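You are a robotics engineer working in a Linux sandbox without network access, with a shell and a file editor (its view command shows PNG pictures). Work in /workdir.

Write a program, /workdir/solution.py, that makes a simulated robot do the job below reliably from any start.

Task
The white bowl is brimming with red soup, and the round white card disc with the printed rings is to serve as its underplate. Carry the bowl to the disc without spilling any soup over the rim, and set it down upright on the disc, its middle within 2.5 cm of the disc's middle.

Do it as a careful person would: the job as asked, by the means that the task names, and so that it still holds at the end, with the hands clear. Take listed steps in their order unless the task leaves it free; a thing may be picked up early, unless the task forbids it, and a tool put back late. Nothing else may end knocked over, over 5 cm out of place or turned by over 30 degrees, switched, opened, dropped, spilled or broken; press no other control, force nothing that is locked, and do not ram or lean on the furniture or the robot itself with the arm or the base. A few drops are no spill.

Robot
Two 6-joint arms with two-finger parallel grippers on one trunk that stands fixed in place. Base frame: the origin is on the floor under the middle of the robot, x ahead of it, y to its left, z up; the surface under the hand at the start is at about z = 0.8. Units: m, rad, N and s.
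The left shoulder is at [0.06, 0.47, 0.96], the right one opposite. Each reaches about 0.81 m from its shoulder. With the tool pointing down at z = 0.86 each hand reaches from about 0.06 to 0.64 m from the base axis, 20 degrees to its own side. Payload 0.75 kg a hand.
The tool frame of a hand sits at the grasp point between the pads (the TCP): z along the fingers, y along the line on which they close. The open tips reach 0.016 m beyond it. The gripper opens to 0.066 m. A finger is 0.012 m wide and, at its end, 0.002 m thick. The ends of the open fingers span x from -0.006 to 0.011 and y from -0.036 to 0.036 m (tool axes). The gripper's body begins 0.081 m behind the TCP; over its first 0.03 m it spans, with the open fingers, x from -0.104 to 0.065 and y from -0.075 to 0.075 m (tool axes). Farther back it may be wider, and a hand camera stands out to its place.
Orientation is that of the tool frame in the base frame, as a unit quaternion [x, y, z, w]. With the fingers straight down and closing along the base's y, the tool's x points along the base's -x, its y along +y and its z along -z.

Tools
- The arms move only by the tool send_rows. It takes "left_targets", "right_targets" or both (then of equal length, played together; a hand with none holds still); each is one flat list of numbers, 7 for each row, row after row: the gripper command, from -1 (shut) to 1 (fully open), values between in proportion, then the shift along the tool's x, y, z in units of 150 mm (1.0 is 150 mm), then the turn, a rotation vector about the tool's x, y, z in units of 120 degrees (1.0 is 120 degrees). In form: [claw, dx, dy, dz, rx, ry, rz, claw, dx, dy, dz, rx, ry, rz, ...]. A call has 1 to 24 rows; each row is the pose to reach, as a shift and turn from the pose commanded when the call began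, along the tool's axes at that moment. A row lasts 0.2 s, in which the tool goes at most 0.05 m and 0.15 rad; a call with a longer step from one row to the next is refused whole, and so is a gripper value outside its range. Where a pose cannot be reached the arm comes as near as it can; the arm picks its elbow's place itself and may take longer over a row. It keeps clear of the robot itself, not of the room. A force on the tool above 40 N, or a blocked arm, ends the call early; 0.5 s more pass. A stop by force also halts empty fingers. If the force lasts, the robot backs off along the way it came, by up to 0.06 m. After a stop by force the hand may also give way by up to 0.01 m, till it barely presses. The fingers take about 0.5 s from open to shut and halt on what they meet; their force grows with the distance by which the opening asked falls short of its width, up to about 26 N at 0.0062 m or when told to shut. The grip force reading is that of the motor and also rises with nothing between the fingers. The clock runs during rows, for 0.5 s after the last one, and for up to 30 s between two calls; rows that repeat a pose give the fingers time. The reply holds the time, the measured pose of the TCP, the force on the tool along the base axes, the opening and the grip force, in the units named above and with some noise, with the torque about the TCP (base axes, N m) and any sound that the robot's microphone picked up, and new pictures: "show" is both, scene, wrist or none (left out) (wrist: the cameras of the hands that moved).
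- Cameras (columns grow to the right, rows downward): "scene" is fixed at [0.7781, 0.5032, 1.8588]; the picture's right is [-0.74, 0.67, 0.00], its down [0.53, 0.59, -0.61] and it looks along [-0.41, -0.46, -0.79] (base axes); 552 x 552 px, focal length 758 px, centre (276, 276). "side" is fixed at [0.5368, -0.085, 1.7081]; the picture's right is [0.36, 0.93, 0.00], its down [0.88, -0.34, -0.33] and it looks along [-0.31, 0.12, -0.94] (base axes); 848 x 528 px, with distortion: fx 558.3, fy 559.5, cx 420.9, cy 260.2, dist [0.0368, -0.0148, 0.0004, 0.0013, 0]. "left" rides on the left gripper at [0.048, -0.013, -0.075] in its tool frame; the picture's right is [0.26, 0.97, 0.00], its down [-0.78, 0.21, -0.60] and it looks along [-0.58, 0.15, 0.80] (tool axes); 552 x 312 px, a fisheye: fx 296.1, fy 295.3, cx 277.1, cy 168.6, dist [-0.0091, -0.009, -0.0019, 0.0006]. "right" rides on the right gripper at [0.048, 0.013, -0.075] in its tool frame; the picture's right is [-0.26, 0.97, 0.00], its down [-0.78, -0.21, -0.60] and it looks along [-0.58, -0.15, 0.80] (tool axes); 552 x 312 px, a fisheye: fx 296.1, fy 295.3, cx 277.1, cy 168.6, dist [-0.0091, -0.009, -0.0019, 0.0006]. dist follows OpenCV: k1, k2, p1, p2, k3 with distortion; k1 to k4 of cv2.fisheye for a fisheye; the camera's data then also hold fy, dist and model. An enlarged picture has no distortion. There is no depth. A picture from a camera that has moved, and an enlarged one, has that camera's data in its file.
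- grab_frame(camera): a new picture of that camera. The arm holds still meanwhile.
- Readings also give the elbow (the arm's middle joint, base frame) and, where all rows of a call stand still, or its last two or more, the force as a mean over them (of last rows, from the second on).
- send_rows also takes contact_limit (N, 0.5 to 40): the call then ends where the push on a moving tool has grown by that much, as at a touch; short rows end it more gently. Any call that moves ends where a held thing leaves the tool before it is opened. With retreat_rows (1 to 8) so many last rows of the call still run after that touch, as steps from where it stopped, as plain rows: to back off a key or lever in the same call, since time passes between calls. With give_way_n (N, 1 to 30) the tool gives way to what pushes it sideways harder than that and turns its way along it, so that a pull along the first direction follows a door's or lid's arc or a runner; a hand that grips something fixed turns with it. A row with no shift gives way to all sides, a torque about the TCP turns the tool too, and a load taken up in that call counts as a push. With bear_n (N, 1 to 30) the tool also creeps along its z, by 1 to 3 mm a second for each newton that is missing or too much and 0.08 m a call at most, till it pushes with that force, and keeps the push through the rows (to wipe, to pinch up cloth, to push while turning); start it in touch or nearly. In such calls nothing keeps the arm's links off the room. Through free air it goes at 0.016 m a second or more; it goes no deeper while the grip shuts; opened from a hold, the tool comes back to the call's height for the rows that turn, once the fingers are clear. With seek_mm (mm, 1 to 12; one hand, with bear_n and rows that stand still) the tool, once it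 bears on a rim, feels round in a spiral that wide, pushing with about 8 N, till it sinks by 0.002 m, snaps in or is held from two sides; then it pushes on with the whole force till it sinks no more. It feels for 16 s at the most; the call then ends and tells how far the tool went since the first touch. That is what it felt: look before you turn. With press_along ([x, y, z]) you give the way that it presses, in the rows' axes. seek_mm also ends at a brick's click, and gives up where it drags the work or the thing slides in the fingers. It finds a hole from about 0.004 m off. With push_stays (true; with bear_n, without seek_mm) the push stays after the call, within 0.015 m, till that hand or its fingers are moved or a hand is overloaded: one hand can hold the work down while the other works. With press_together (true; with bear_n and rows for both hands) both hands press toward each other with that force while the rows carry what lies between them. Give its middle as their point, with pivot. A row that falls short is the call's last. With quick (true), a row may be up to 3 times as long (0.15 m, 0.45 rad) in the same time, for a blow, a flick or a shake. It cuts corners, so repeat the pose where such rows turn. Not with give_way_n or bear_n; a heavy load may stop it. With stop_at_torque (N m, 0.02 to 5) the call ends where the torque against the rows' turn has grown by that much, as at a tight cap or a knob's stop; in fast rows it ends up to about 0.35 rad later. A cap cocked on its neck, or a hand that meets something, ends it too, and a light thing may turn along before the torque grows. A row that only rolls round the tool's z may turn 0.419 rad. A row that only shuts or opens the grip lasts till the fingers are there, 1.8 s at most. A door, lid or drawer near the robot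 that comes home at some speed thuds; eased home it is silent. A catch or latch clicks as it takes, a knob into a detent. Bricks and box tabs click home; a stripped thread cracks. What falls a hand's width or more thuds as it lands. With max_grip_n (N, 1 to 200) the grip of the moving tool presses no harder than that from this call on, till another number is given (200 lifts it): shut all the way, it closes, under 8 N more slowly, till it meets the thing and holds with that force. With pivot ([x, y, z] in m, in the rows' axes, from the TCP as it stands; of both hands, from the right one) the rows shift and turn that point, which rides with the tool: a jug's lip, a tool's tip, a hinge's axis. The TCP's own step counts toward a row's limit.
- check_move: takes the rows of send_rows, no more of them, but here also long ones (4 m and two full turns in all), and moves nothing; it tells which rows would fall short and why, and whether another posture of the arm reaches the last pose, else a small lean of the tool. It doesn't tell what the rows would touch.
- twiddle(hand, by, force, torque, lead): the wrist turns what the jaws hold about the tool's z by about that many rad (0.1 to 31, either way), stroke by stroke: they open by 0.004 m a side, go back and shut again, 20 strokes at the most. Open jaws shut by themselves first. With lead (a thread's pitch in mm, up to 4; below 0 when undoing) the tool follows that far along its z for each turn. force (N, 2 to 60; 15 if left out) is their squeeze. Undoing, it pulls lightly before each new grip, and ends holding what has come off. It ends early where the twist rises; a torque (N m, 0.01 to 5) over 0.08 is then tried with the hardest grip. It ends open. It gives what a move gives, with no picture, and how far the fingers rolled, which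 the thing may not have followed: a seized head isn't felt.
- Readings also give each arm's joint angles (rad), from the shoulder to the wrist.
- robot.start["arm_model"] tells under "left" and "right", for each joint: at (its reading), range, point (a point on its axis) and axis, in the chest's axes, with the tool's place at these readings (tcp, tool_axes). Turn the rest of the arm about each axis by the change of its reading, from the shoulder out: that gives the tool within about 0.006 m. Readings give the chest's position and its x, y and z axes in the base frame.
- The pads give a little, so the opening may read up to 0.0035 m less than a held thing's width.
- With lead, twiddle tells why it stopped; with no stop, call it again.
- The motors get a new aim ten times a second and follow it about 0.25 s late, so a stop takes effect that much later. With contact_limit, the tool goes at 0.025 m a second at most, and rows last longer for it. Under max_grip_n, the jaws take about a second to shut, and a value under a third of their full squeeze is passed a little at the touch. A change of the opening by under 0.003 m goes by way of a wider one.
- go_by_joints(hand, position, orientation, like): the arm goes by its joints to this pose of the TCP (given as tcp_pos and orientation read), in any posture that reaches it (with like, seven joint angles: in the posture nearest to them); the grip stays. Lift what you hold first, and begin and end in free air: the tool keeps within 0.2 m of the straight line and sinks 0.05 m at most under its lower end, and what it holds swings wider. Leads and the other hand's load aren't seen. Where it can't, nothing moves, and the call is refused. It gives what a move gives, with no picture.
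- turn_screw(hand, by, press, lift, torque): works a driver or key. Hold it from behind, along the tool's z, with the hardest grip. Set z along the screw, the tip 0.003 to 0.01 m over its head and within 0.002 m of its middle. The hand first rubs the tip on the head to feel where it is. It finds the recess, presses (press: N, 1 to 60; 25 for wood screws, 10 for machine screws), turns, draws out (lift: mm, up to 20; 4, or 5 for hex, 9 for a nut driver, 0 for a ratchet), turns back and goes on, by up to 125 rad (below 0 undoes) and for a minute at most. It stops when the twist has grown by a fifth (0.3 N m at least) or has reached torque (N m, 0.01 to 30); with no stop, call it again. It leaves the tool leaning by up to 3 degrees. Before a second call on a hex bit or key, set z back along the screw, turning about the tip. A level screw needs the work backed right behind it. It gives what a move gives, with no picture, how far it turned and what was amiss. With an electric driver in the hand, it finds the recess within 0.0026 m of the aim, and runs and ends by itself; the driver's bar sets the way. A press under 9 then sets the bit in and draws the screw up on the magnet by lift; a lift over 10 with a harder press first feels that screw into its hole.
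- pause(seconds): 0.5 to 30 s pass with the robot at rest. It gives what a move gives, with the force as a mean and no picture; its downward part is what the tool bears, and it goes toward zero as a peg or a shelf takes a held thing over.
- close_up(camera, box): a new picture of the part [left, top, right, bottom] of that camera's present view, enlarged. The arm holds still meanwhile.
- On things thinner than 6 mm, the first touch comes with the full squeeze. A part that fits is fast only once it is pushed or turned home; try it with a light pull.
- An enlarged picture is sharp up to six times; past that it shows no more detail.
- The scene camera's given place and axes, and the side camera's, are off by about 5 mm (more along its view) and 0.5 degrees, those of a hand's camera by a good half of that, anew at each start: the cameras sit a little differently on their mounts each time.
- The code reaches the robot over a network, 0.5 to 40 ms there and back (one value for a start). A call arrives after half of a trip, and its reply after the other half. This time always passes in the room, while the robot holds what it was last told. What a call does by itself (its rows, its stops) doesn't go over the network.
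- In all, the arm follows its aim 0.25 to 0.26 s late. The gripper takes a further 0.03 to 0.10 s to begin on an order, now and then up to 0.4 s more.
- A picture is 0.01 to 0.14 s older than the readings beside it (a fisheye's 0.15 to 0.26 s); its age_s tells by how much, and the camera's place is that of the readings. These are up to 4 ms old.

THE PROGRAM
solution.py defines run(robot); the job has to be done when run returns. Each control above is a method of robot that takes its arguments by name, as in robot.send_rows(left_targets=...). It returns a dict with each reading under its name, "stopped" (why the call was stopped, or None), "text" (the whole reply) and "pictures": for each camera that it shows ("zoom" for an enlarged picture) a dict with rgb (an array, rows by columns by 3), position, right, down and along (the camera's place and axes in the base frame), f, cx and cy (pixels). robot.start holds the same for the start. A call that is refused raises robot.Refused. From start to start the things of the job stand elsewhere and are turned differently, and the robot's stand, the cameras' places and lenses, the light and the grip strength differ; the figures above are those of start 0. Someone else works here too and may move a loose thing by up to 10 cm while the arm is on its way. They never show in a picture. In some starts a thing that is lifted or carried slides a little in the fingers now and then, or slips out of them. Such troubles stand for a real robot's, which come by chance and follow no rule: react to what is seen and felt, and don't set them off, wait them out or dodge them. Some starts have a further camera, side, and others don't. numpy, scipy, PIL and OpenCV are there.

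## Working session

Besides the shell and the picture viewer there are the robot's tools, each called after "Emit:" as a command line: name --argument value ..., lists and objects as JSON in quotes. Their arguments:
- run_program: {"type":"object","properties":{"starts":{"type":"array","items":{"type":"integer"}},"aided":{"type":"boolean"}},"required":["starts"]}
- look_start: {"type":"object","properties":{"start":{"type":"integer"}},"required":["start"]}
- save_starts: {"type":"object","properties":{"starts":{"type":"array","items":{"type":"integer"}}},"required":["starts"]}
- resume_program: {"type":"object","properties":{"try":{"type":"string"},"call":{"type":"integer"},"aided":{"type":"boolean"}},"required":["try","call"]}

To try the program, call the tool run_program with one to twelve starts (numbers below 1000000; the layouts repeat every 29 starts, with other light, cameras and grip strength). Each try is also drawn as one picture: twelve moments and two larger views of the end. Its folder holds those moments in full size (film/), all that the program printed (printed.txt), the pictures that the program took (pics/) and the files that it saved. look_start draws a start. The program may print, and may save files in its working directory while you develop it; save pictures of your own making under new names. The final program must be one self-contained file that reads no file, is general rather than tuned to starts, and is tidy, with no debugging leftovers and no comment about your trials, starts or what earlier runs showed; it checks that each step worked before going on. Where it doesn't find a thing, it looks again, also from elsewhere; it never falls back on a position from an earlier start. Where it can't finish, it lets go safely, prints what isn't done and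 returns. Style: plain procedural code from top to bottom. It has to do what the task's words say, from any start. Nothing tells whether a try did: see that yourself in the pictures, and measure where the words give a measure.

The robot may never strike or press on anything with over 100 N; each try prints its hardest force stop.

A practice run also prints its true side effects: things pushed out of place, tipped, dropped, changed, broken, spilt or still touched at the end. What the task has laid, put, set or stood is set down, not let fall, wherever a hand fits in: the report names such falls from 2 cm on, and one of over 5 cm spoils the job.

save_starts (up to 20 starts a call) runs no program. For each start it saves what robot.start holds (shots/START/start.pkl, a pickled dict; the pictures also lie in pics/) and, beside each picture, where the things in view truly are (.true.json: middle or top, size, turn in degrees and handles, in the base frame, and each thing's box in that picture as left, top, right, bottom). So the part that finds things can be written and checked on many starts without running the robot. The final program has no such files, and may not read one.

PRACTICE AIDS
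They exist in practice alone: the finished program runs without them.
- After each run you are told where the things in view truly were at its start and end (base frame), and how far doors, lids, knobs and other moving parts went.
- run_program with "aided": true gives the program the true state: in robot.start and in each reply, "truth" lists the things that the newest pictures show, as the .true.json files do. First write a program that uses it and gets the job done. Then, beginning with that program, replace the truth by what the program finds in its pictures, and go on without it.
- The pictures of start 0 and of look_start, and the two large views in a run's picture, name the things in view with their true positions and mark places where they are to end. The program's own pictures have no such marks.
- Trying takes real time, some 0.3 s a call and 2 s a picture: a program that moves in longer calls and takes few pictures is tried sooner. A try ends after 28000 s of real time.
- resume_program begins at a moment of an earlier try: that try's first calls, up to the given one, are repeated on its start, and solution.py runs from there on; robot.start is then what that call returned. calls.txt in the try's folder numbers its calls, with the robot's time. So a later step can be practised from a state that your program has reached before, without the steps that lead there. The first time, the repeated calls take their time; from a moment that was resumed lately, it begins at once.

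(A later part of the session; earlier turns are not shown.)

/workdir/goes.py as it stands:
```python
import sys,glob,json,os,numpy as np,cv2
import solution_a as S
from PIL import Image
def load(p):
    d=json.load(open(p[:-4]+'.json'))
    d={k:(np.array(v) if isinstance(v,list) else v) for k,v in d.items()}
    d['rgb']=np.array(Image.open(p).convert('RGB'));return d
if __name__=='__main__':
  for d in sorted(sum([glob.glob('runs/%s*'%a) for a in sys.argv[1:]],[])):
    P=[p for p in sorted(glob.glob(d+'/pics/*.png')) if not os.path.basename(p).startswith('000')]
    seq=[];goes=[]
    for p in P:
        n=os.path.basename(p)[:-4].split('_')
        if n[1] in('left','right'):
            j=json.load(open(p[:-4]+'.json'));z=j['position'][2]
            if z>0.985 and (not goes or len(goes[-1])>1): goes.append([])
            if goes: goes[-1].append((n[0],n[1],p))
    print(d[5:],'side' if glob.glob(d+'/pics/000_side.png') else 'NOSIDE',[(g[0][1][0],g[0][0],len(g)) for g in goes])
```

Emit:
run_program --starts '[108,109,110,111,112,113,114,115,116,117,118,119]'

```text
start 108: the program ran to its end; ended at 129 s after 113 calls; force stops 0; side effects: none; picture: runs/042_start108/film.png
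truly, at the start (base frame, m): bead bowl middle [0.454, -0.054, 0.826], turned 1.0 degrees; braiding disc middle [0.648, 0.108, 0.801], turned -94.0 degrees
truly, at the end (base frame, m): bead bowl middle [0.649, 0.104, 0.827], turned 18.0 degrees; braiding disc middle [0.65, 0.107, 0.801], turned -94.0 degrees; spray bottle middle [0.355, 0.625, 0.935], turned 180.0 degrees; chasing hammer middle [0.323, -0.697, 0.812], turned 88.0 degrees; sponge middle [0.465, 0.625, 0.816]; order card middle [0.435, -0.635, 0.8], turned -87.0 degrees; gift box lid middle [0.595, 0.355, 0.824], turned -86.0 degrees; steel bench block middle [0.595, -0.47, 0.81], turned -85.0 degrees; gift box middle [0.595, 0.355, 0.815], turned -86.0 degrees; rubber stamp middle [0.59, -0.58, 0.839], turned -10.0 degrees; silver bangle middle [0.595, 0.53, 0.804], turned -90.0 degrees; measuring jug middle [0.385, 0.77, 0.872], turned 110.0 degrees
truly, parts that move: spray bottle trigger turns from 0 (shut) to 20 (open) degrees: -0 at the start, -0 to -0 on the way, -0 at the end; dark bracelet last link turns from 0 (shut) to 100 (open) degrees: -0 at the start, -0 to -0 on the way, -0 at the end; eye pin bag zip turns from 0 (shut) to 80 (open) degrees: -0 at the start, -0 to -0 on the way, -0 at the end; tweezer leg turns from 0 (shut) to 8 (open) degrees: -0 at the start, -0 to -0 on the way, -0 at the end; head pin bag zip turns from 0 (shut) to 80 (open) degrees: -0 at the start, -0 to -0 on the way, -0 at the end; amber bracelet first link turns from 0 (shut) to 100 (open) degrees: -0 at the start, -0 to -0 on the way, -0 at the end; amber bracelet second link turns from 0 (shut) to 100 (open) degrees: -0 at the start, -0 to -0 on the way, -0 at the end
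The bowl stands on the disc, about 2 mm from its middle.

start 109: the program ran to its end; ended at 173 s after 151 calls; force stops 0; side effects: none; picture: runs/042_start109/film.png
truly, at the start (base frame, m): bead bowl middle [0.486, -0.106, 0.826], turned 80.0 degrees; braiding disc middle [0.549, 0.052, 0.801], turned 150.0 degrees
truly, at the end (base frame, m): bead bowl middle [0.55, 0.051, 0.827], turned 108.0 degrees; braiding disc middle [0.55, 0.051, 0.801], turned 150.0 degrees; spray bottle middle [0.355, 0.625, 0.935], turned -180.0 degrees; chasing hammer middle [0.323, -0.697, 0.812], turned 88.0 degrees; sponge middle [0.465, 0.625, 0.816]; order card middle [0.435, -0.635, 0.8], turned -87.0 degrees; gift box lid middle [0.595, 0.355, 0.824], turned -86.0 degrees; gift box middle [0.595, 0.355, 0.815], turned -86.0 degrees; steel bench block middle [0.595, -0.47, 0.81], turned -85.0 degrees; silver bangle middle [0.595, 0.53, 0.804], turned -90.0 degrees; measuring jug middle [0.385, 0.77, 0.872], turned 110.0 degrees
truly, parts that move: eye pin bag zip turns from 0 (shut) to 80 (open) degrees: -0 at the start, -0 to -0 on the way, -0 at the end; dark bracelet last link turns from 0 (shut) to 100 (open) degrees: -0 at the start, -0 to -0 on the way, -0 at the end; earring hook turns from 0 (shut) to 80 (open) degrees: 0 at the start, 0 to 0 on the way, 0 at the end; green bag zip turns from 0 (shut) to 80 (open) degrees: -0 at the start, -0 to -0 on the way, -0 at the end; dark bracelet tenth link turns from 0 (shut) to 100 (open) degrees: -0 at the start, -0 to -0 on the way, -0 at the end; tweezer leg turns from 0 (shut) to 8 (open) degrees: -0 at the start, -0 to -0 on the way, -0 at the end
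The bowl stands on the disc, about 1 mm from its middle.

start 110: the program ran to its end; ended at 195 s after 173 calls; force stops 0; side effects: none; picture: runs/042_start110/film.png
truly, at the start (base frame, m): bead bowl middle [0.519, -0.19, 0.826], turned 30.0 degrees; braiding disc middle [0.552, 0.047, 0.801], turned -83.0 degrees; gift box lid middle [0.595, 0.305, 0.824], turned -86.0 degrees; gift box middle [0.595, 0.305, 0.815], turned -86.0 degrees; crimp bead packet middle [0.745, -0.096, 0.802], turned -90.0 degrees; eye pin bag middle [0.767, -0.158, 0.801], turned -90.0 degrees; dip dish middle [0.705, 0.25, 0.815], turned -90.0 degrees; steel bench block middle [0.595, -0.52, 0.81], turned -85.0 degrees
truly, at the end (base frame, m): bead bowl middle [0.552, 0.045, 0.827], turned 55.0 degrees; braiding disc middle [0.554, 0.046, 0.801], turned -83.0 degrees; spray bottle middle [0.355, 0.575, 0.935], turned 180.0 degrees; measuring jug middle [0.385, 0.72, 0.872], turned 110.0 degrees; chasing hammer middle [0.323, -0.747, 0.812], turned 88.0 degrees; gift box lid middle [0.595, 0.305, 0.824], turned -86.0 degrees; steel bench block middle [0.595, -0.52, 0.81], turned -85.0 degrees; gift box middle [0.595, 0.305, 0.815], turned -86.0 degrees; order card middle [0.435, -0.685, 0.8], turned -87.0 degrees; rubber stamp middle [0.59, -0.63, 0.839], turned -10.0 degrees
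truly, parts that move: eye pin bag zip turns from 0 (shut) to 80 (open) degrees: -0 at the start, -0 to -0 on the way, -0 at the end; dark bracelet last link turns from 0 (shut) to 100 (open) degrees: -0 at the start, -0 to -0 on the way, -0 at the end; earring hook turns from 0 (shut) to 80 (open) degrees: 0 at the start, 0 to 0 on the way, 0 at the end; dark bracelet tenth link turns from 0 (shut) to 100 (open) degrees: -0 at the start, -0 to -0 on the way, -0 at the end; tweezer leg turns from 0 (shut) to 8 (open) degrees: -0 at the start, -0 to -0 on the way, -0 at the end; spray bottle trigger turns from 0 (shut) to 20 (open) degrees: -0 at the start, -0 to -0 on the way, -0 at the end; head pin bag zip turns from 0 (shut) to 80 (open) degrees: -0 at the start, -0 to -0 on the way, -0 at the end
The bowl stands on the disc, about 1 mm from its middle.

start 111: the program ran to its end; ended at 106 s after 91 calls; force stops 0; side effects: none; picture: runs/042_start111/film.png
truly, at the start (base frame, m): bead bowl middle [0.435, 0.026, 0.826], turned -68.0 degrees; braiding disc middle [0.546, 0.17, 0.801], turned 36.0 degrees; gift box lid middle [0.545, 0.405, 0.824], turned -86.0 degrees; gift box middle [0.545, 0.405, 0.815], turned -86.0 degrees; dip dish middle [0.655, 0.35, 0.815], turned -90.0 degrees; copper wire reel middle [0.64, 0.435, 0.81], turned -90.0 degrees; spray bottle trigger middle [0.342, 0.675, 1.025], turned to -0.0 degrees (shut 0.0, open 20.0); resin pendant middle [0.613, 0.523, 0.803], turned -30.0 degrees; silver bangle middle [0.545, 0.58, 0.804], turned -90.0 degrees; tweezers middle [0.712, 0.207, 0.803], turned -90.0 degrees; spray bottle middle [0.305, 0.675, 0.935], turned 180.0 degrees; tweezer leg middle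 [0.723, 0.209, 0.803], turned to -0.0 degrees (shut 0.0, open 8.0); crimp bead packet middle [0.695, 0.004, 0.802], turned -90.0 degrees; silver ring middle [0.615, 0.58, 0.803], turned -90.0 degrees; head pin middle [0.713, 0.162, 0.803], turned -90.0 degrees; head pin middle [0.715, 0.157, 0.803], turned -90.0 degrees
truly, at the end (base frame, m): bead bowl middle [0.55, 0.173, 0.827], turned -42.0 degrees; braiding disc middle [0.55, 0.168, 0.801], turned 36.0 degrees; spray bottle trigger middle [0.342, 0.675, 1.025], turned to -0.0 degrees (shut 0.0, open 20.0); spray bottle middle [0.305, 0.675, 0.935], turned 180.0 degrees; chasing hammer middle [0.273, -0.647, 0.812], turned 88.0 degrees; order card middle [0.385, -0.585, 0.8], turned -87.0 degrees; gift box lid middle [0.545, 0.405, 0.824], turned -86.0 degrees; gift box middle [0.545, 0.405, 0.815], turned -86.0 degrees; rubber stamp middle [0.54, -0.53, 0.839], turned -10.0 degrees; steel bench block middle [0.545, -0.42, 0.81], turned -85.0 degrees; sponge middle [0.415, 0.675, 0.816]; silver bangle middle [0.545, 0.58, 0.804], turned -90.0 degrees; copper blank middle [0.615, -0.425, 0.801], turned -90.0 degrees; resin pendant middle [0.613, 0.523, 0.803], turned -30.0 degrees; copper wire reel middle [0.64, 0.435, 0.81], turned -90.0 degrees; silver ring middle [0.615, 0.58, 0.803], turned -90.0 degrees
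truly, parts that move: spray bottle trigger turns from 0 (shut) to 20 (open) degrees: -0 at the start, -0 to -0 on the way, -0 at the end; tweezer leg turns from 0 (shut) to 8 (open) degrees: -0 at the start, -0 to -0 on the way, -0 at the end; eye pin bag zip turns from 0 (shut) to 80 (open) degrees: -0 at the start, -0 to -0 on the way, -0 at the end; head pin bag zip turns from 0 (shut) to 80 (open) degrees: -0 at the start, -0 to -0 on the way, -0 at the end; amber bracelet first link turns from 0 (shut) to 100 (open) degrees: -0 at the start, -0 to -0 on the way, -0 at the end
The bowl stands on the disc, about 4 mm from its middle.

start 112: the program ran to its end; ended at 181 s after 158 calls; force stops 0; side effects: none; picture: runs/042_start112/film.png
truly, at the start (base frame, m): bead bowl middle [0.362, -0.146, 0.826], turned 56.0 degrees; braiding disc middle [0.477, 0.107, 0.801], turned 50.0 degrees; gift box lid middle [0.545, 0.355, 0.824], turned -86.0 degrees
truly, at the end (base frame, m): bead bowl middle [0.477, 0.106, 0.827], turned 79.0 degrees; braiding disc middle [0.479, 0.106, 0.801], turned 50.0 degrees; spray bottle middle [0.305, 0.625, 0.935], turned 180.0 degrees; gift box lid middle [0.545, 0.355, 0.824], turned -86.0 degrees; sponge middle [0.415, 0.625, 0.816]; chasing hammer middle [0.273, -0.697, 0.812], turned 88.0 degrees; steel bench block middle [0.545, -0.47, 0.81], turned -85.0 degrees; gift box middle [0.545, 0.355, 0.815], turned -86.0 degrees; order card middle [0.385, -0.635, 0.8], turned -87.0 degrees; silver bangle middle [0.545, 0.53, 0.804], turned -90.0 degrees; measuring jug middle [0.335, 0.77, 0.872], turned 110.0 degrees; resin pendant middle [0.613, 0.473, 0.803], turned -30.0 degrees;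 copper blank middle [0.615, -0.475, 0.801], turned -90.0 degrees; silver ring middle [0.615, 0.53, 0.803], turned -90.0 degrees; copper wire reel middle [0.64, 0.385, 0.81], turned -90.0 degrees
truly, parts that move: spray bottle trigger turns from 0 (shut) to 20 (open) degrees: -0 at the start, -0 to -0 on the way, -0 at the end; eye pin bag zip turns from 0 (shut) to 80 (open) degrees: -0 at the start, -0 to -0 on the way, -0 at the end; dark bracelet last link turns from 0 (shut) to 100 (open) degrees: -0 at the start, -0 to -0 on the way, -0 at the end; tweezer leg turns from 0 (shut) to 8 (open) degrees: -0 at the start, -0 to -0 on the way, -0 at the end; head pin bag zip turns from 0 (shut) to 80 (open) degrees: -0 at the start, -0 to -0 on the way, -0 at the end; amber bracelet first link turns from 0 (shut) to 100 (open) degrees: -0 at the start, -0 to -0 on the way, -0 at the end
The bowl stands on the disc, about 1 mm from its middle.

start 113: the program ran to its end; ended at 187 s after 166 calls; force stops 0; side effects: none; picture: runs/042_start113/film.png
truly, at the start (base frame, m): bead bowl middle [0.297, -0.178, 0.826], turned -27.0 degrees; braiding disc middle [0.446, 0.168, 0.801], turned 12.0 degrees
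truly, at the end (base frame, m): bead bowl middle [0.445, 0.164, 0.827], turned 1.0 degrees; braiding disc middle [0.448, 0.167, 0.801], turned 13.0 degrees; spray bottle middle [0.305, 0.675, 0.935], turned 180.0 degrees; chasing hammer middle [0.273, -0.647, 0.812], turned 88.0 degrees; gift box lid middle [0.545, 0.405, 0.824], turned -86.0 degrees; order card middle [0.385, -0.585, 0.8], turned -87.0 degrees; gift box middle [0.545, 0.405, 0.815], turned -86.0 degrees; rubber stamp middle [0.54, -0.53, 0.839], turned -10.0 degrees; steel bench block middle [0.545, -0.42, 0.81], turned -85.0 degrees; silver bangle middle [0.545, 0.58, 0.804], turned -90.0 degrees; copper blank middle [0.615, -0.425, 0.801], turned -90.0 degrees; copper wire reel middle [0.64, 0.435, 0.81], turned -90.0 degrees; silver ring middle [0.615, 0.58, 0.803], turned -90.0 degrees; dip dish middle [0.655, 0.35, 0.815], turned -90.0 degrees; ink pad middle [0.39, -0.735, 0.808], turned 0.0 degrees
truly, parts that move: spray bottle trigger turns from 0 (shut) to 20 (open) degrees: -0 at the start, -0 to -0 on the way, -0 at the end; tweezer leg turns from 0 (shut) to 8 (open) degrees: -0 at the start, -0 to -0 on the way, -0 at the end; dark bracelet last link turns from 0 (shut) to 100 (open) degrees: -0 at the start, -0 to -0 on the way, -0 at the end; eye pin bag zip turns from 0 (shut) to 80 (open) degrees: -0 at the start, -0 to -0 on the way, -0 at the end; head pin bag zip turns from 0 (shut) to 80 (open) degrees: -0 at the start, -0 to -0 on the way, -0 at the end
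The bowl stands on the disc, about 4 mm from its middle.

start 114: the program ran to its end; ended at 104 s after 93 calls; force stops 0; side effects: none; picture: runs/042_start114/film.png
truly, at the start (base frame, m): bead bowl middle [0.334, -0.144, 0.826], turned -156.0 degrees; braiding disc middle [0.483, 0.045, 0.801], turned 130.0 degrees; gift box lid middle [0.545, 0.255, 0.824], turned -86.0 degrees; gift box middle [0.545, 0.255, 0.815], turned -86.0 degrees; dip dish middle [0.655, 0.2, 0.815], turned -90.0 degrees; copper wire reel middle [0.64, 0.285, 0.81], turned -90.0 degrees; spray bottle middle [0.305, 0.525, 0.935], turned 180.0 degrees; silver bangle middle [0.545, 0.43, 0.804], turned -90.0 degrees; resin pendant middle [0.613, 0.373, 0.803], turned -30.0 degrees; tweezers middle [0.712, 0.057, 0.803], turned -90.0 degrees; crimp bead packet middle [0.695, -0.146, 0.802], turned -90.0 degrees; tweezer leg middle [0.723, 0.059, 0.803], turned to -0.0 degrees (shut 0.0, open 8.0); eye pin bag middle [0.717, -0.208, 0.801], turned -90.0 degrees
truly, at the end (base frame, m): bead bowl middle [0.485, 0.045, 0.827], turned -161.0 degrees; braiding disc middle [0.484, 0.046, 0.801], turned 130.0 degrees; spray bottle middle [0.305, 0.525, 0.935], turned 180.0 degrees; sponge middle [0.415, 0.525, 0.816]; measuring jug middle [0.335, 0.67, 0.872], turned 110.0 degrees; silver bangle middle [0.545, 0.43, 0.804], turned -90.0 degrees; gift box lid middle [0.545, 0.255, 0.824], turned -86.0 degrees; steel bench block middle [0.545, -0.57, 0.81], turned -85.0 degrees; gift box middle [0.545, 0.255, 0.815], turned -86.0 degrees; resin pendant middle [0.613, 0.373, 0.803], turned -30.0 degrees; silver ring middle [0.615, 0.43, 0.803], turned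 -90.0 degrees; rubber stamp middle [0.54, -0.68, 0.839], turned -10.0 degrees; chasing hammer middle [0.273, -0.797, 0.812], turned 88.0 degrees; order card middle [0.385, -0.735, 0.8], turned -87.0 degrees; copper blank middle [0.615, -0.575, 0.801], turned -90.0 degrees
truly, parts that move: tweezer leg turns from 0 (shut) to 8 (open) degrees: -0 at the start, -0 to -0 on the way, -0 at the end; dark bracelet last link turns from 0 (shut) to 100 (open) degrees: -0 at the start, -0 to -0 on the way, -0 at the end; eye pin bag zip turns from 0 (shut) to 80 (open) degrees: -0 at the start, -0 to -0 on the way, -0 at the end; head pin bag zip turns from 0 (shut) to 80 (open) degrees: -0 at the start, -0 to -0 on the way, -0 at the end; dark bracelet fifth link turns from 0 (shut) to 100 (open) degrees: -0 at the start, -0 to -0 on the way, -0 at the end
The bowl stands on the disc, about 2 mm from its middle.

start 115: the program ran to its end; ended at 124 s after 108 calls; force stops 0; side effects: none; picture: runs/042_start115/film.png
truly, at the start (base frame, m): bead bowl middle [0.45, -0.068, 0.826], turned 19.0 degrees; braiding disc middle [0.502, 0.102, 0.801], turned 65.0 degrees; crimp bead packet middle [0.695, -0.096, 0.802], turned -90.0 degrees; gift box lid middle [0.545, 0.305, 0.824], turned -86.0 degrees; crimp tube packet middle [0.703, -0.018, 0.804], turned -90.0 degrees; eye pin bag middle [0.718, -0.158, 0.801], turned -90.0 degrees; drop earring middle [0.72, -0.07, 0.806], turned -90.0 degrees; gift box middle [0.545, 0.305, 0.815], turned -86.0 degrees; toggle bar middle [0.731, -0.101, 0.802], turned -90.0 degrees
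truly, at the end (base frame, m): bead bowl middle [0.506, 0.101, 0.827], turned 38.0 degrees; braiding disc middle [0.505, 0.1, 0.801], turned 65.0 degrees; spray bottle middle [0.305, 0.575, 0.935], turned -180.0 degrees; gift box lid middle [0.545, 0.305, 0.824], turned -86.0 degrees; silver bangle middle [0.545, 0.48, 0.804], turned -90.0 degrees; steel bench block middle [0.545, -0.52, 0.81], turned -85.0 degrees; gift box middle [0.545, 0.305, 0.815], turned -86.0 degrees; chasing hammer middle [0.273, -0.747, 0.812], turned 88.0 degrees; order card middle [0.385, -0.685, 0.8], turned -87.0 degrees; rubber stamp middle [0.54, -0.63, 0.839], turned -10.0 degrees; silver ring middle [0.615, 0.48, 0.803], turned -90.0 degrees; copper blank middle [0.615, -0.525, 0.801], turned -90.0 degrees; copper wire reel middle [0.64, 0.335, 0.81], turned -90.0 degrees
truly, parts that move: spray bottle trigger turns from 0 (shut) to 20 (open) degrees: -0 at the start, -0 to -0 on the way, -0 at the end; tweezer leg turns from 0 (shut) to 8 (open) degrees: -0 at the start, -0 to -0 on the way, -0 at the end; dark bracelet last link turns from 0 (shut) to 100 (open) degrees: -0 at the start, -0 to -0 on the way, -0 at the end; eye pin bag zip turns from 0 (shut) to 80 (open) degrees: -0 at the start, -0 to -0 on the way, -0 at the end; head pin bag zip turns from 0 (shut) to 80 (open) degrees: -0 at the start, -0 to -0 on the way, -0 at the end; amber bracelet first link turns from 0 (shut) to 100 (open) degrees: -0 at the start, -0 to -0 on the way, -0 at the end
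The bowl stands on the disc, about 4 mm from its middle.

start 116: the program ran to its end; ended at 115 s after 101 calls; force stops 0; side effects: none; picture: runs/042_start116/film.png
truly, at the start (base frame, m): bead bowl middle [0.27, -0.028, 0.826], turned 170.0 degrees; braiding disc middle [0.518, 0.04, 0.801], turned 155.0 degrees; gift box lid middle [0.545, 0.355, 0.824], turned -86.0 degrees; gift box middle [0.545, 0.355, 0.815], turned -86.0 degrees; dip dish middle [0.655, 0.3, 0.815], turned -90.0 degrees; copper wire reel middle [0.64, 0.385, 0.81], turned -90.0 degrees; tweezers middle [0.712, 0.157, 0.803], turned -90.0 degrees; tweezer leg middle [0.723, 0.159, 0.803], turned to -0.0 degrees (shut 0.0, open 8.0); crimp tube packet middle [0.703, 0.032, 0.804], turned -90.0 degrees; head pin bag middle [0.731, 0.105, 0.803], turned -90.0 degrees; resin pendant middle [0.613, 0.473, 0.803], turned -30.0 degrees; crimp bead packet middle [0.695, -0.046, 0.802], turned -90.0 degrees; silver bangle middle [0.545, 0.53, 0.804], turned -90.0 degrees
truly, at the end (base frame, m): bead bowl middle [0.521, 0.039, 0.827], turned -164.0 degrees; braiding disc middle [0.52, 0.039, 0.801], turned 155.0 degrees; spray bottle trigger middle [0.342, 0.625, 1.025], turned to -0.0 degrees (shut 0.0, open 20.0); spray bottle middle [0.305, 0.625, 0.935], turned -180.0 degrees; gift box lid middle [0.545, 0.355, 0.824], turned -86.0 degrees; sponge middle [0.415, 0.625, 0.816]; chasing hammer middle [0.273, -0.697, 0.812], turned 88.0 degrees; steel bench block middle [0.545, -0.47, 0.81], turned -85.0 degrees; gift box middle [0.545, 0.355, 0.815], turned -86.0 degrees; order card middle [0.385, -0.635, 0.8], turned -87.0 degrees; rubber stamp middle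 [0.54, -0.58, 0.839], turned -10.0 degrees; measuring jug middle [0.335, 0.77, 0.872], turned 110.0 degrees; copper blank middle [0.615, -0.475, 0.801], turned -90.0 degrees; copper wire reel middle [0.64, 0.385, 0.81], turned -90.0 degrees
truly, parts that move: tweezer leg turns from 0 (shut) to 8 (open) degrees: -0 at the start, -0 to -0 on the way, -0 at the end; spray bottle trigger turns from 0 (shut) to 20 (open) degrees: -0 at the start, -0 to -0 on the way, -0 at the end; eye pin bag zip turns from 0 (shut) to 80 (open) degrees: -0 at the start, -0 to -0 on the way, -0 at the end; dark bracelet last link turns from 0 (shut) to 100 (open) degrees: -0 at the start, -0 to -0 on the way, -0 at the end; dark bracelet fifth link turns from 0 (shut) to 100 (open) degrees: -0 at the start, -0 to -0 on the way, -0 at the end
The bowl stands on the disc, about 2 mm from its middle.

start 117: the program ran to its end; ended at 187 s after 173 calls; force stops 0; side effects: none; picture: runs/042_start117/film.png
truly, at the start (base frame, m): bead bowl middle [0.402, -0.252, 0.826], turned -108.0 degrees; braiding disc middle [0.446, 0.139, 0.801], turned 28.0 degrees; crimp bead packet middle [0.695, -0.096, 0.802], turned -90.0 degrees; eye pin bag middle [0.718, -0.158, 0.801], turned -90.0 degrees; gift box lid middle [0.545, 0.305, 0.824], turned -86.0 degrees; steel bench block middle [0.545, -0.52, 0.81], turned -85.0 degrees; gift box middle [0.545, 0.305, 0.815], turned -86.0 degrees; drop earring middle [0.72, -0.07, 0.806], turned -90.0 degrees; crimp tube packet middle [0.703, -0.018, 0.804], turned -90.0 degrees
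truly, at the end (base frame, m): bead bowl middle [0.447, 0.137, 0.827], turned -79.0 degrees; braiding disc middle [0.448, 0.138, 0.801], turned 28.0 degrees; spray bottle middle [0.305, 0.575, 0.935], turned -180.0 degrees; sponge middle [0.415, 0.575, 0.816]; gift box lid middle [0.545, 0.305, 0.824], turned -86.0 degrees; silver bangle middle [0.545, 0.48, 0.804], turned -90.0 degrees; measuring jug middle [0.335, 0.72, 0.872], turned 110.0 degrees; gift box middle [0.545, 0.305, 0.815], turned -86.0 degrees; steel bench block middle [0.545, -0.52, 0.81], turned -85.0 degrees; chasing hammer middle [0.273, -0.747, 0.812], turned 88.0 degrees; order card middle [0.385, -0.685, 0.8], turned -87.0 degrees; rubber stamp middle [0.54, -0.63, 0.839], turned -10.0 degrees; silver ring middle [0.615, 0.48, 0.803], turned -90.0 degrees; copper blank middle [0.615, -0.525, 0.801], turned -90.0 degrees; copper wire reel middle [0.64, 0.335, 0.81], turned -90.0 degrees
truly, parts that move: spray bottle trigger turns from 0 (shut) to 20 (open) degrees: -0 at the start, -0 to -0 on the way, -0 at the end; eye pin bag zip turns from 0 (shut) to 80 (open) degrees: -0 at the start, -0 to -0 on the way, -0 at the end; dark bracelet last link turns from 0 (shut) to 100 (open) degrees: -0 at the start, -0 to -0 on the way, -0 at the end; earring hook turns from 0 (shut) to 80 (open) degrees: 0 at the start, 0 to 0 on the way, 0 at the end; tweezer leg turns from 0 (shut) to 8 (open) degrees: -0 at the start, -0 to -0 on the way, -0 at the end; head pin bag zip turns from 0 (shut) to 80 (open) degrees: -0 at the start, -0 to -0 on the way, -0 at the end; amber bracelet first link turns from 0 (shut) to 100 (open) degrees: -0 at the start, -0 to -0 on the way, -0 at the end
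The bowl stands on the disc, about 2 mm from its middle.

start 118: the program ran to its end; ended at 100 s after 86 calls; force stops 0; side effects: none; picture: runs/042_start118/film.png
truly, at the start (base frame, m): bead bowl middle [0.386, 0.08, 0.826], turned 91.0 degrees; braiding disc middle [0.507, 0.208, 0.801], turned 88.0 degrees; gift box lid middle [0.545, 0.405, 0.824], turned -86.0 degrees; gift box middle [0.545, 0.405, 0.815], turned -86.0 degrees; spray bottle trigger middle [0.342, 0.675, 1.025], turned to -0.0 degrees (shut 0.0, open 20.0); dip dish middle [0.655, 0.35, 0.815], turned -90.0 degrees; copper wire reel middle [0.64, 0.435, 0.81], turned -90.0 degrees; spray bottle middle [0.305, 0.675, 0.935], turned 180.0 degrees; crimp bead packet middle [0.695, 0.004, 0.802], turned -90.0 degrees; resin pendant middle [0.613, 0.523, 0.803], turned -30.0 degrees; eye pin bag middle [0.718, -0.058, 0.801], turned -90.0 degrees; crimp tube packet middle [0.703, 0.082, 0.804], turned -90.0 degrees; drop earring middle [0.72, 0.029, 0.806], turned -90.0 degrees; sponge middle [0.415, 0.675, 0.816]; toggle bar middle [0.731, -0.001, 0.802], turned -90.0 degrees; eye pin bag zip middle [0.738, -0.06, 0.801], turned to -0.0 degrees (shut 0.0, open 80.0)
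truly, at the end (base frame, m): bead bowl middle [0.509, 0.206, 0.827], turned 116.0 degrees; braiding disc middle [0.511, 0.205, 0.801], turned 88.0 degrees; chasing hammer middle [0.273, -0.647, 0.812], turned 88.0 degrees; gift box lid middle [0.545, 0.405, 0.824], turned -86.0 degrees; order card middle [0.385, -0.585, 0.8], turned -87.0 degrees; gift box middle [0.545, 0.405, 0.815], turned -86.0 degrees; rubber stamp middle [0.54, -0.53, 0.839], turned -10.0 degrees; steel bench block middle [0.545, -0.42, 0.81], turned -85.0 degrees; silver bangle middle [0.545, 0.58, 0.804], turned -90.0 degrees; copper blank middle [0.615, -0.425, 0.801], turned -90.0 degrees; copper wire reel middle [0.64, 0.435, 0.81], turned -90.0 degrees; silver ring middle [0.615, 0.58, 0.803], turned -90.0 degrees; dip dish middle [0.655, 0.35, 0.815], turned -90.0 degrees
truly, parts that move: spray bottle trigger turns from 0 (shut) to 20 (open) degrees: -0 at the start, -0 to -0 on the way, -0 at the end; eye pin bag zip turns from 0 (shut) to 80 (open) degrees: -0 at the start, -0 to -0 on the way, -0 at the end; tweezer leg turns from 0 (shut) to 8 (open) degrees: -0 at the start, -0 to -0 on the way, -0 at the end; head pin bag zip turns from 0 (shut) to 80 (open) degrees: -0 at the start, -0 to -0 on the way, -0 at the end
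The bowl stands on the disc, about 2 mm from its middle.

start 119: the program ran to its end; ended at 110 s after 99 calls; force stops 0; side effects: none; picture: runs/042_start119/film.png
truly, at the start (base frame, m): bead bowl middle [0.259, -0.057, 0.826], turned 136.0 degrees; braiding disc middle [0.515, 0.055, 0.801], turned 179.0 degrees; gift box lid middle [0.545, 0.355, 0.824], turned -86.0 degrees; gift box middle [0.545, 0.355, 0.815], turned -86.0 degrees; dip dish middle [0.655, 0.3, 0.815], turned -90.0 degrees; copper wire reel middle [0.64, 0.385, 0.81], turned -90.0 degrees; tweezers middle [0.712, 0.157, 0.803], turned -90.0 degrees; tweezer leg middle [0.723, 0.159, 0.803], turned to -0.0 degrees (shut 0.0, open 8.0); resin pendant middle [0.613, 0.473, 0.803], turned -30.0 degrees; silver bangle middle [0.545, 0.53, 0.804], turned -90.0 degrees; head pin bag middle [0.731, 0.105, 0.803], turned -90.0 degrees; crimp tube packet middle [0.703, 0.032, 0.804], turned -90.0 degrees; spray bottle trigger middle [0.342, 0.625, 1.025], turned to -0.0 degrees (shut 0.0, open 20.0); spray bottle middle [0.305, 0.625, 0.935], turned 180.0 degrees; silver ring middle [0.615, 0.53, 0.803], turned -90.0 degrees; amber bracelet first link middle [0.78, 0.16, 0.801], turned to -0.0 degrees (shut 0.0, open 100.0)
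truly, at the end (base frame, m): bead bowl middle [0.518, 0.056, 0.827], turned 159.0 degrees; braiding disc middle [0.517, 0.053, 0.801], turned 179.0 degrees; spray bottle trigger middle [0.342, 0.625, 1.025], turned to -0.0 degrees (shut 0.0, open 20.0); spray bottle middle [0.305, 0.625, 0.935], turned 180.0 degrees; gift box lid middle [0.545, 0.355, 0.824], turned -86.0 degrees; sponge middle [0.415, 0.625, 0.816]; chasing hammer middle [0.273, -0.697, 0.812], turned 88.0 degrees; steel bench block middle [0.545, -0.47, 0.81], turned -85.0 degrees; gift box middle [0.545, 0.355, 0.815], turned -86.0 degrees; order card middle [0.385, -0.635, 0.8], turned -87.0 degrees; rubber stamp middle [0.54, -0.58, 0.839], turned -10.0 degrees; measuring jug middle [0.335, 0.77, 0.872], turned 110.0 degrees; resin pendant middle [0.613, 0.473, 0.803], turned -30.0 degrees; copper blank middle [0.615, -0.475, 0.801], turned -90.0 degrees; copper wire reel middle [0.64, 0.385, 0.81], turned -90.0 degrees; leather tag middle [0.662, -0.424, 0.801], turned -96.0 degrees
truly, parts that move: tweezer leg turns from 0 (shut) to 8 (open) degrees: -0 at the start, -0 to -0 on the way, -0 at the end; spray bottle trigger turns from 0 (shut) to 20 (open) degrees: -0 at the start, -0 to -0 on the way, -0 at the end; amber bracelet first link turns from 0 (shut) to 100 (open) degrees: -0 at the start, -0 to -0 on the way, -0 at the end; head pin bag zip turns from 0 (shut) to 80 (open) degrees: -0 at the start, -0 to -0 on the way, -0 at the end
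The bowl stands on the disc, about 4 mm from its middle.
```

```bash
cd /workdir && cat ends.py | head -30 && cat seat3.py | head -40
```

```text
import sys,glob,numpy as np,solution as S
from goes import load
from PIL import Image,ImageDraw
D=sorted(sum([glob.glob('runs/%s*'%a) for a in sys.argv[1:]],[]))
W,H=370,330
im=Image.new('RGB',(4*W,((len(D)+3)//4)*H))
for i,d in enumerate(D):
    ps=sorted(glob.glob(d+'/pics/*_side.png')) or sorted(glob.glob(d+'/pics/*_scene.png'))
    P=load(ps[-1])
    X=np.linspace(0.2,0.68,H);Y=np.linspace(-0.29,0.25,W)
    pts=np.stack(np.broadcast_arrays(X[:,None],Y[None,:],0.8),-1)
    t=Image.fromarray(S.colours(P,pts).clip(0,255).astype(np.uint8));ImageDraw.Draw(t).text((4,4),d[5:],fill='blue')
    im.paste(t,(i%4*W,i//4*H))
im.save('v/ends.png')
import sys,glob,os,numpy as np,solution_a as S
from goes import load
# rim height over its standing height (mm), picture by picture; '!' where the bowl went down in the fingers
for d in sorted(sum([glob.glob('runs/%s*'%a) for a in sys.argv[1:]],[])):
    o=[];rel=None
    for p in sorted(glob.glob(d+'/pics/*.png')):
        n=os.path.basename(p)[:-4].split('_')
        if n[0]=='000' or n[1] not in('left','right'): continue
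        P=load(p);A=np.stack([P['right'],P['down'],P['along']],1)
        if P['position'][2]>0.985: o.append('\n   '+n[1][0]+n[0]+':');rel=None;k=0;floor=None;continue
        k+=1
        if rel is None or k<3:
            sc,c=S.find_bowl(P)
            if sc>0.3 or rel is None: last=c
            g={'centre':last,'normal':S.UP,'up':S.UP,'depth':S.SOUP_DEPTH}
        else: g={'centre':P['position']+A@rel[0],'normal':A@rel[1],'up':A@rel[1],'depth':S.SOUP_DEPTH}
        f=S.best_fit([S.fit_bowl(P,g,sp,sn) for sp,sn in(((0.003,0.02,0.05,1e-4),(0.012,0.005,0.002)),((0.015,0.08,0.05,1e-4),(0.02,0.01,0.005,0.002)))],10)
        if not f: o.append('?');continue
        last=f['centre'];new=(A.T@(f['centre']-P['position']),A.T@f['normal'])
        if k==2: floor=last[2]
        if k>2 and floor:
            e=(A@(new[0]-rel[0]))[2]*1e3
            o.append('%.0f'%((last[2]-floor)*1e3)+('!%.0f@%s'%(-e,n[0]) if e<-4 and k>4 else ''))
        rel=new
    print(d[5:],*o,flush=True)
```

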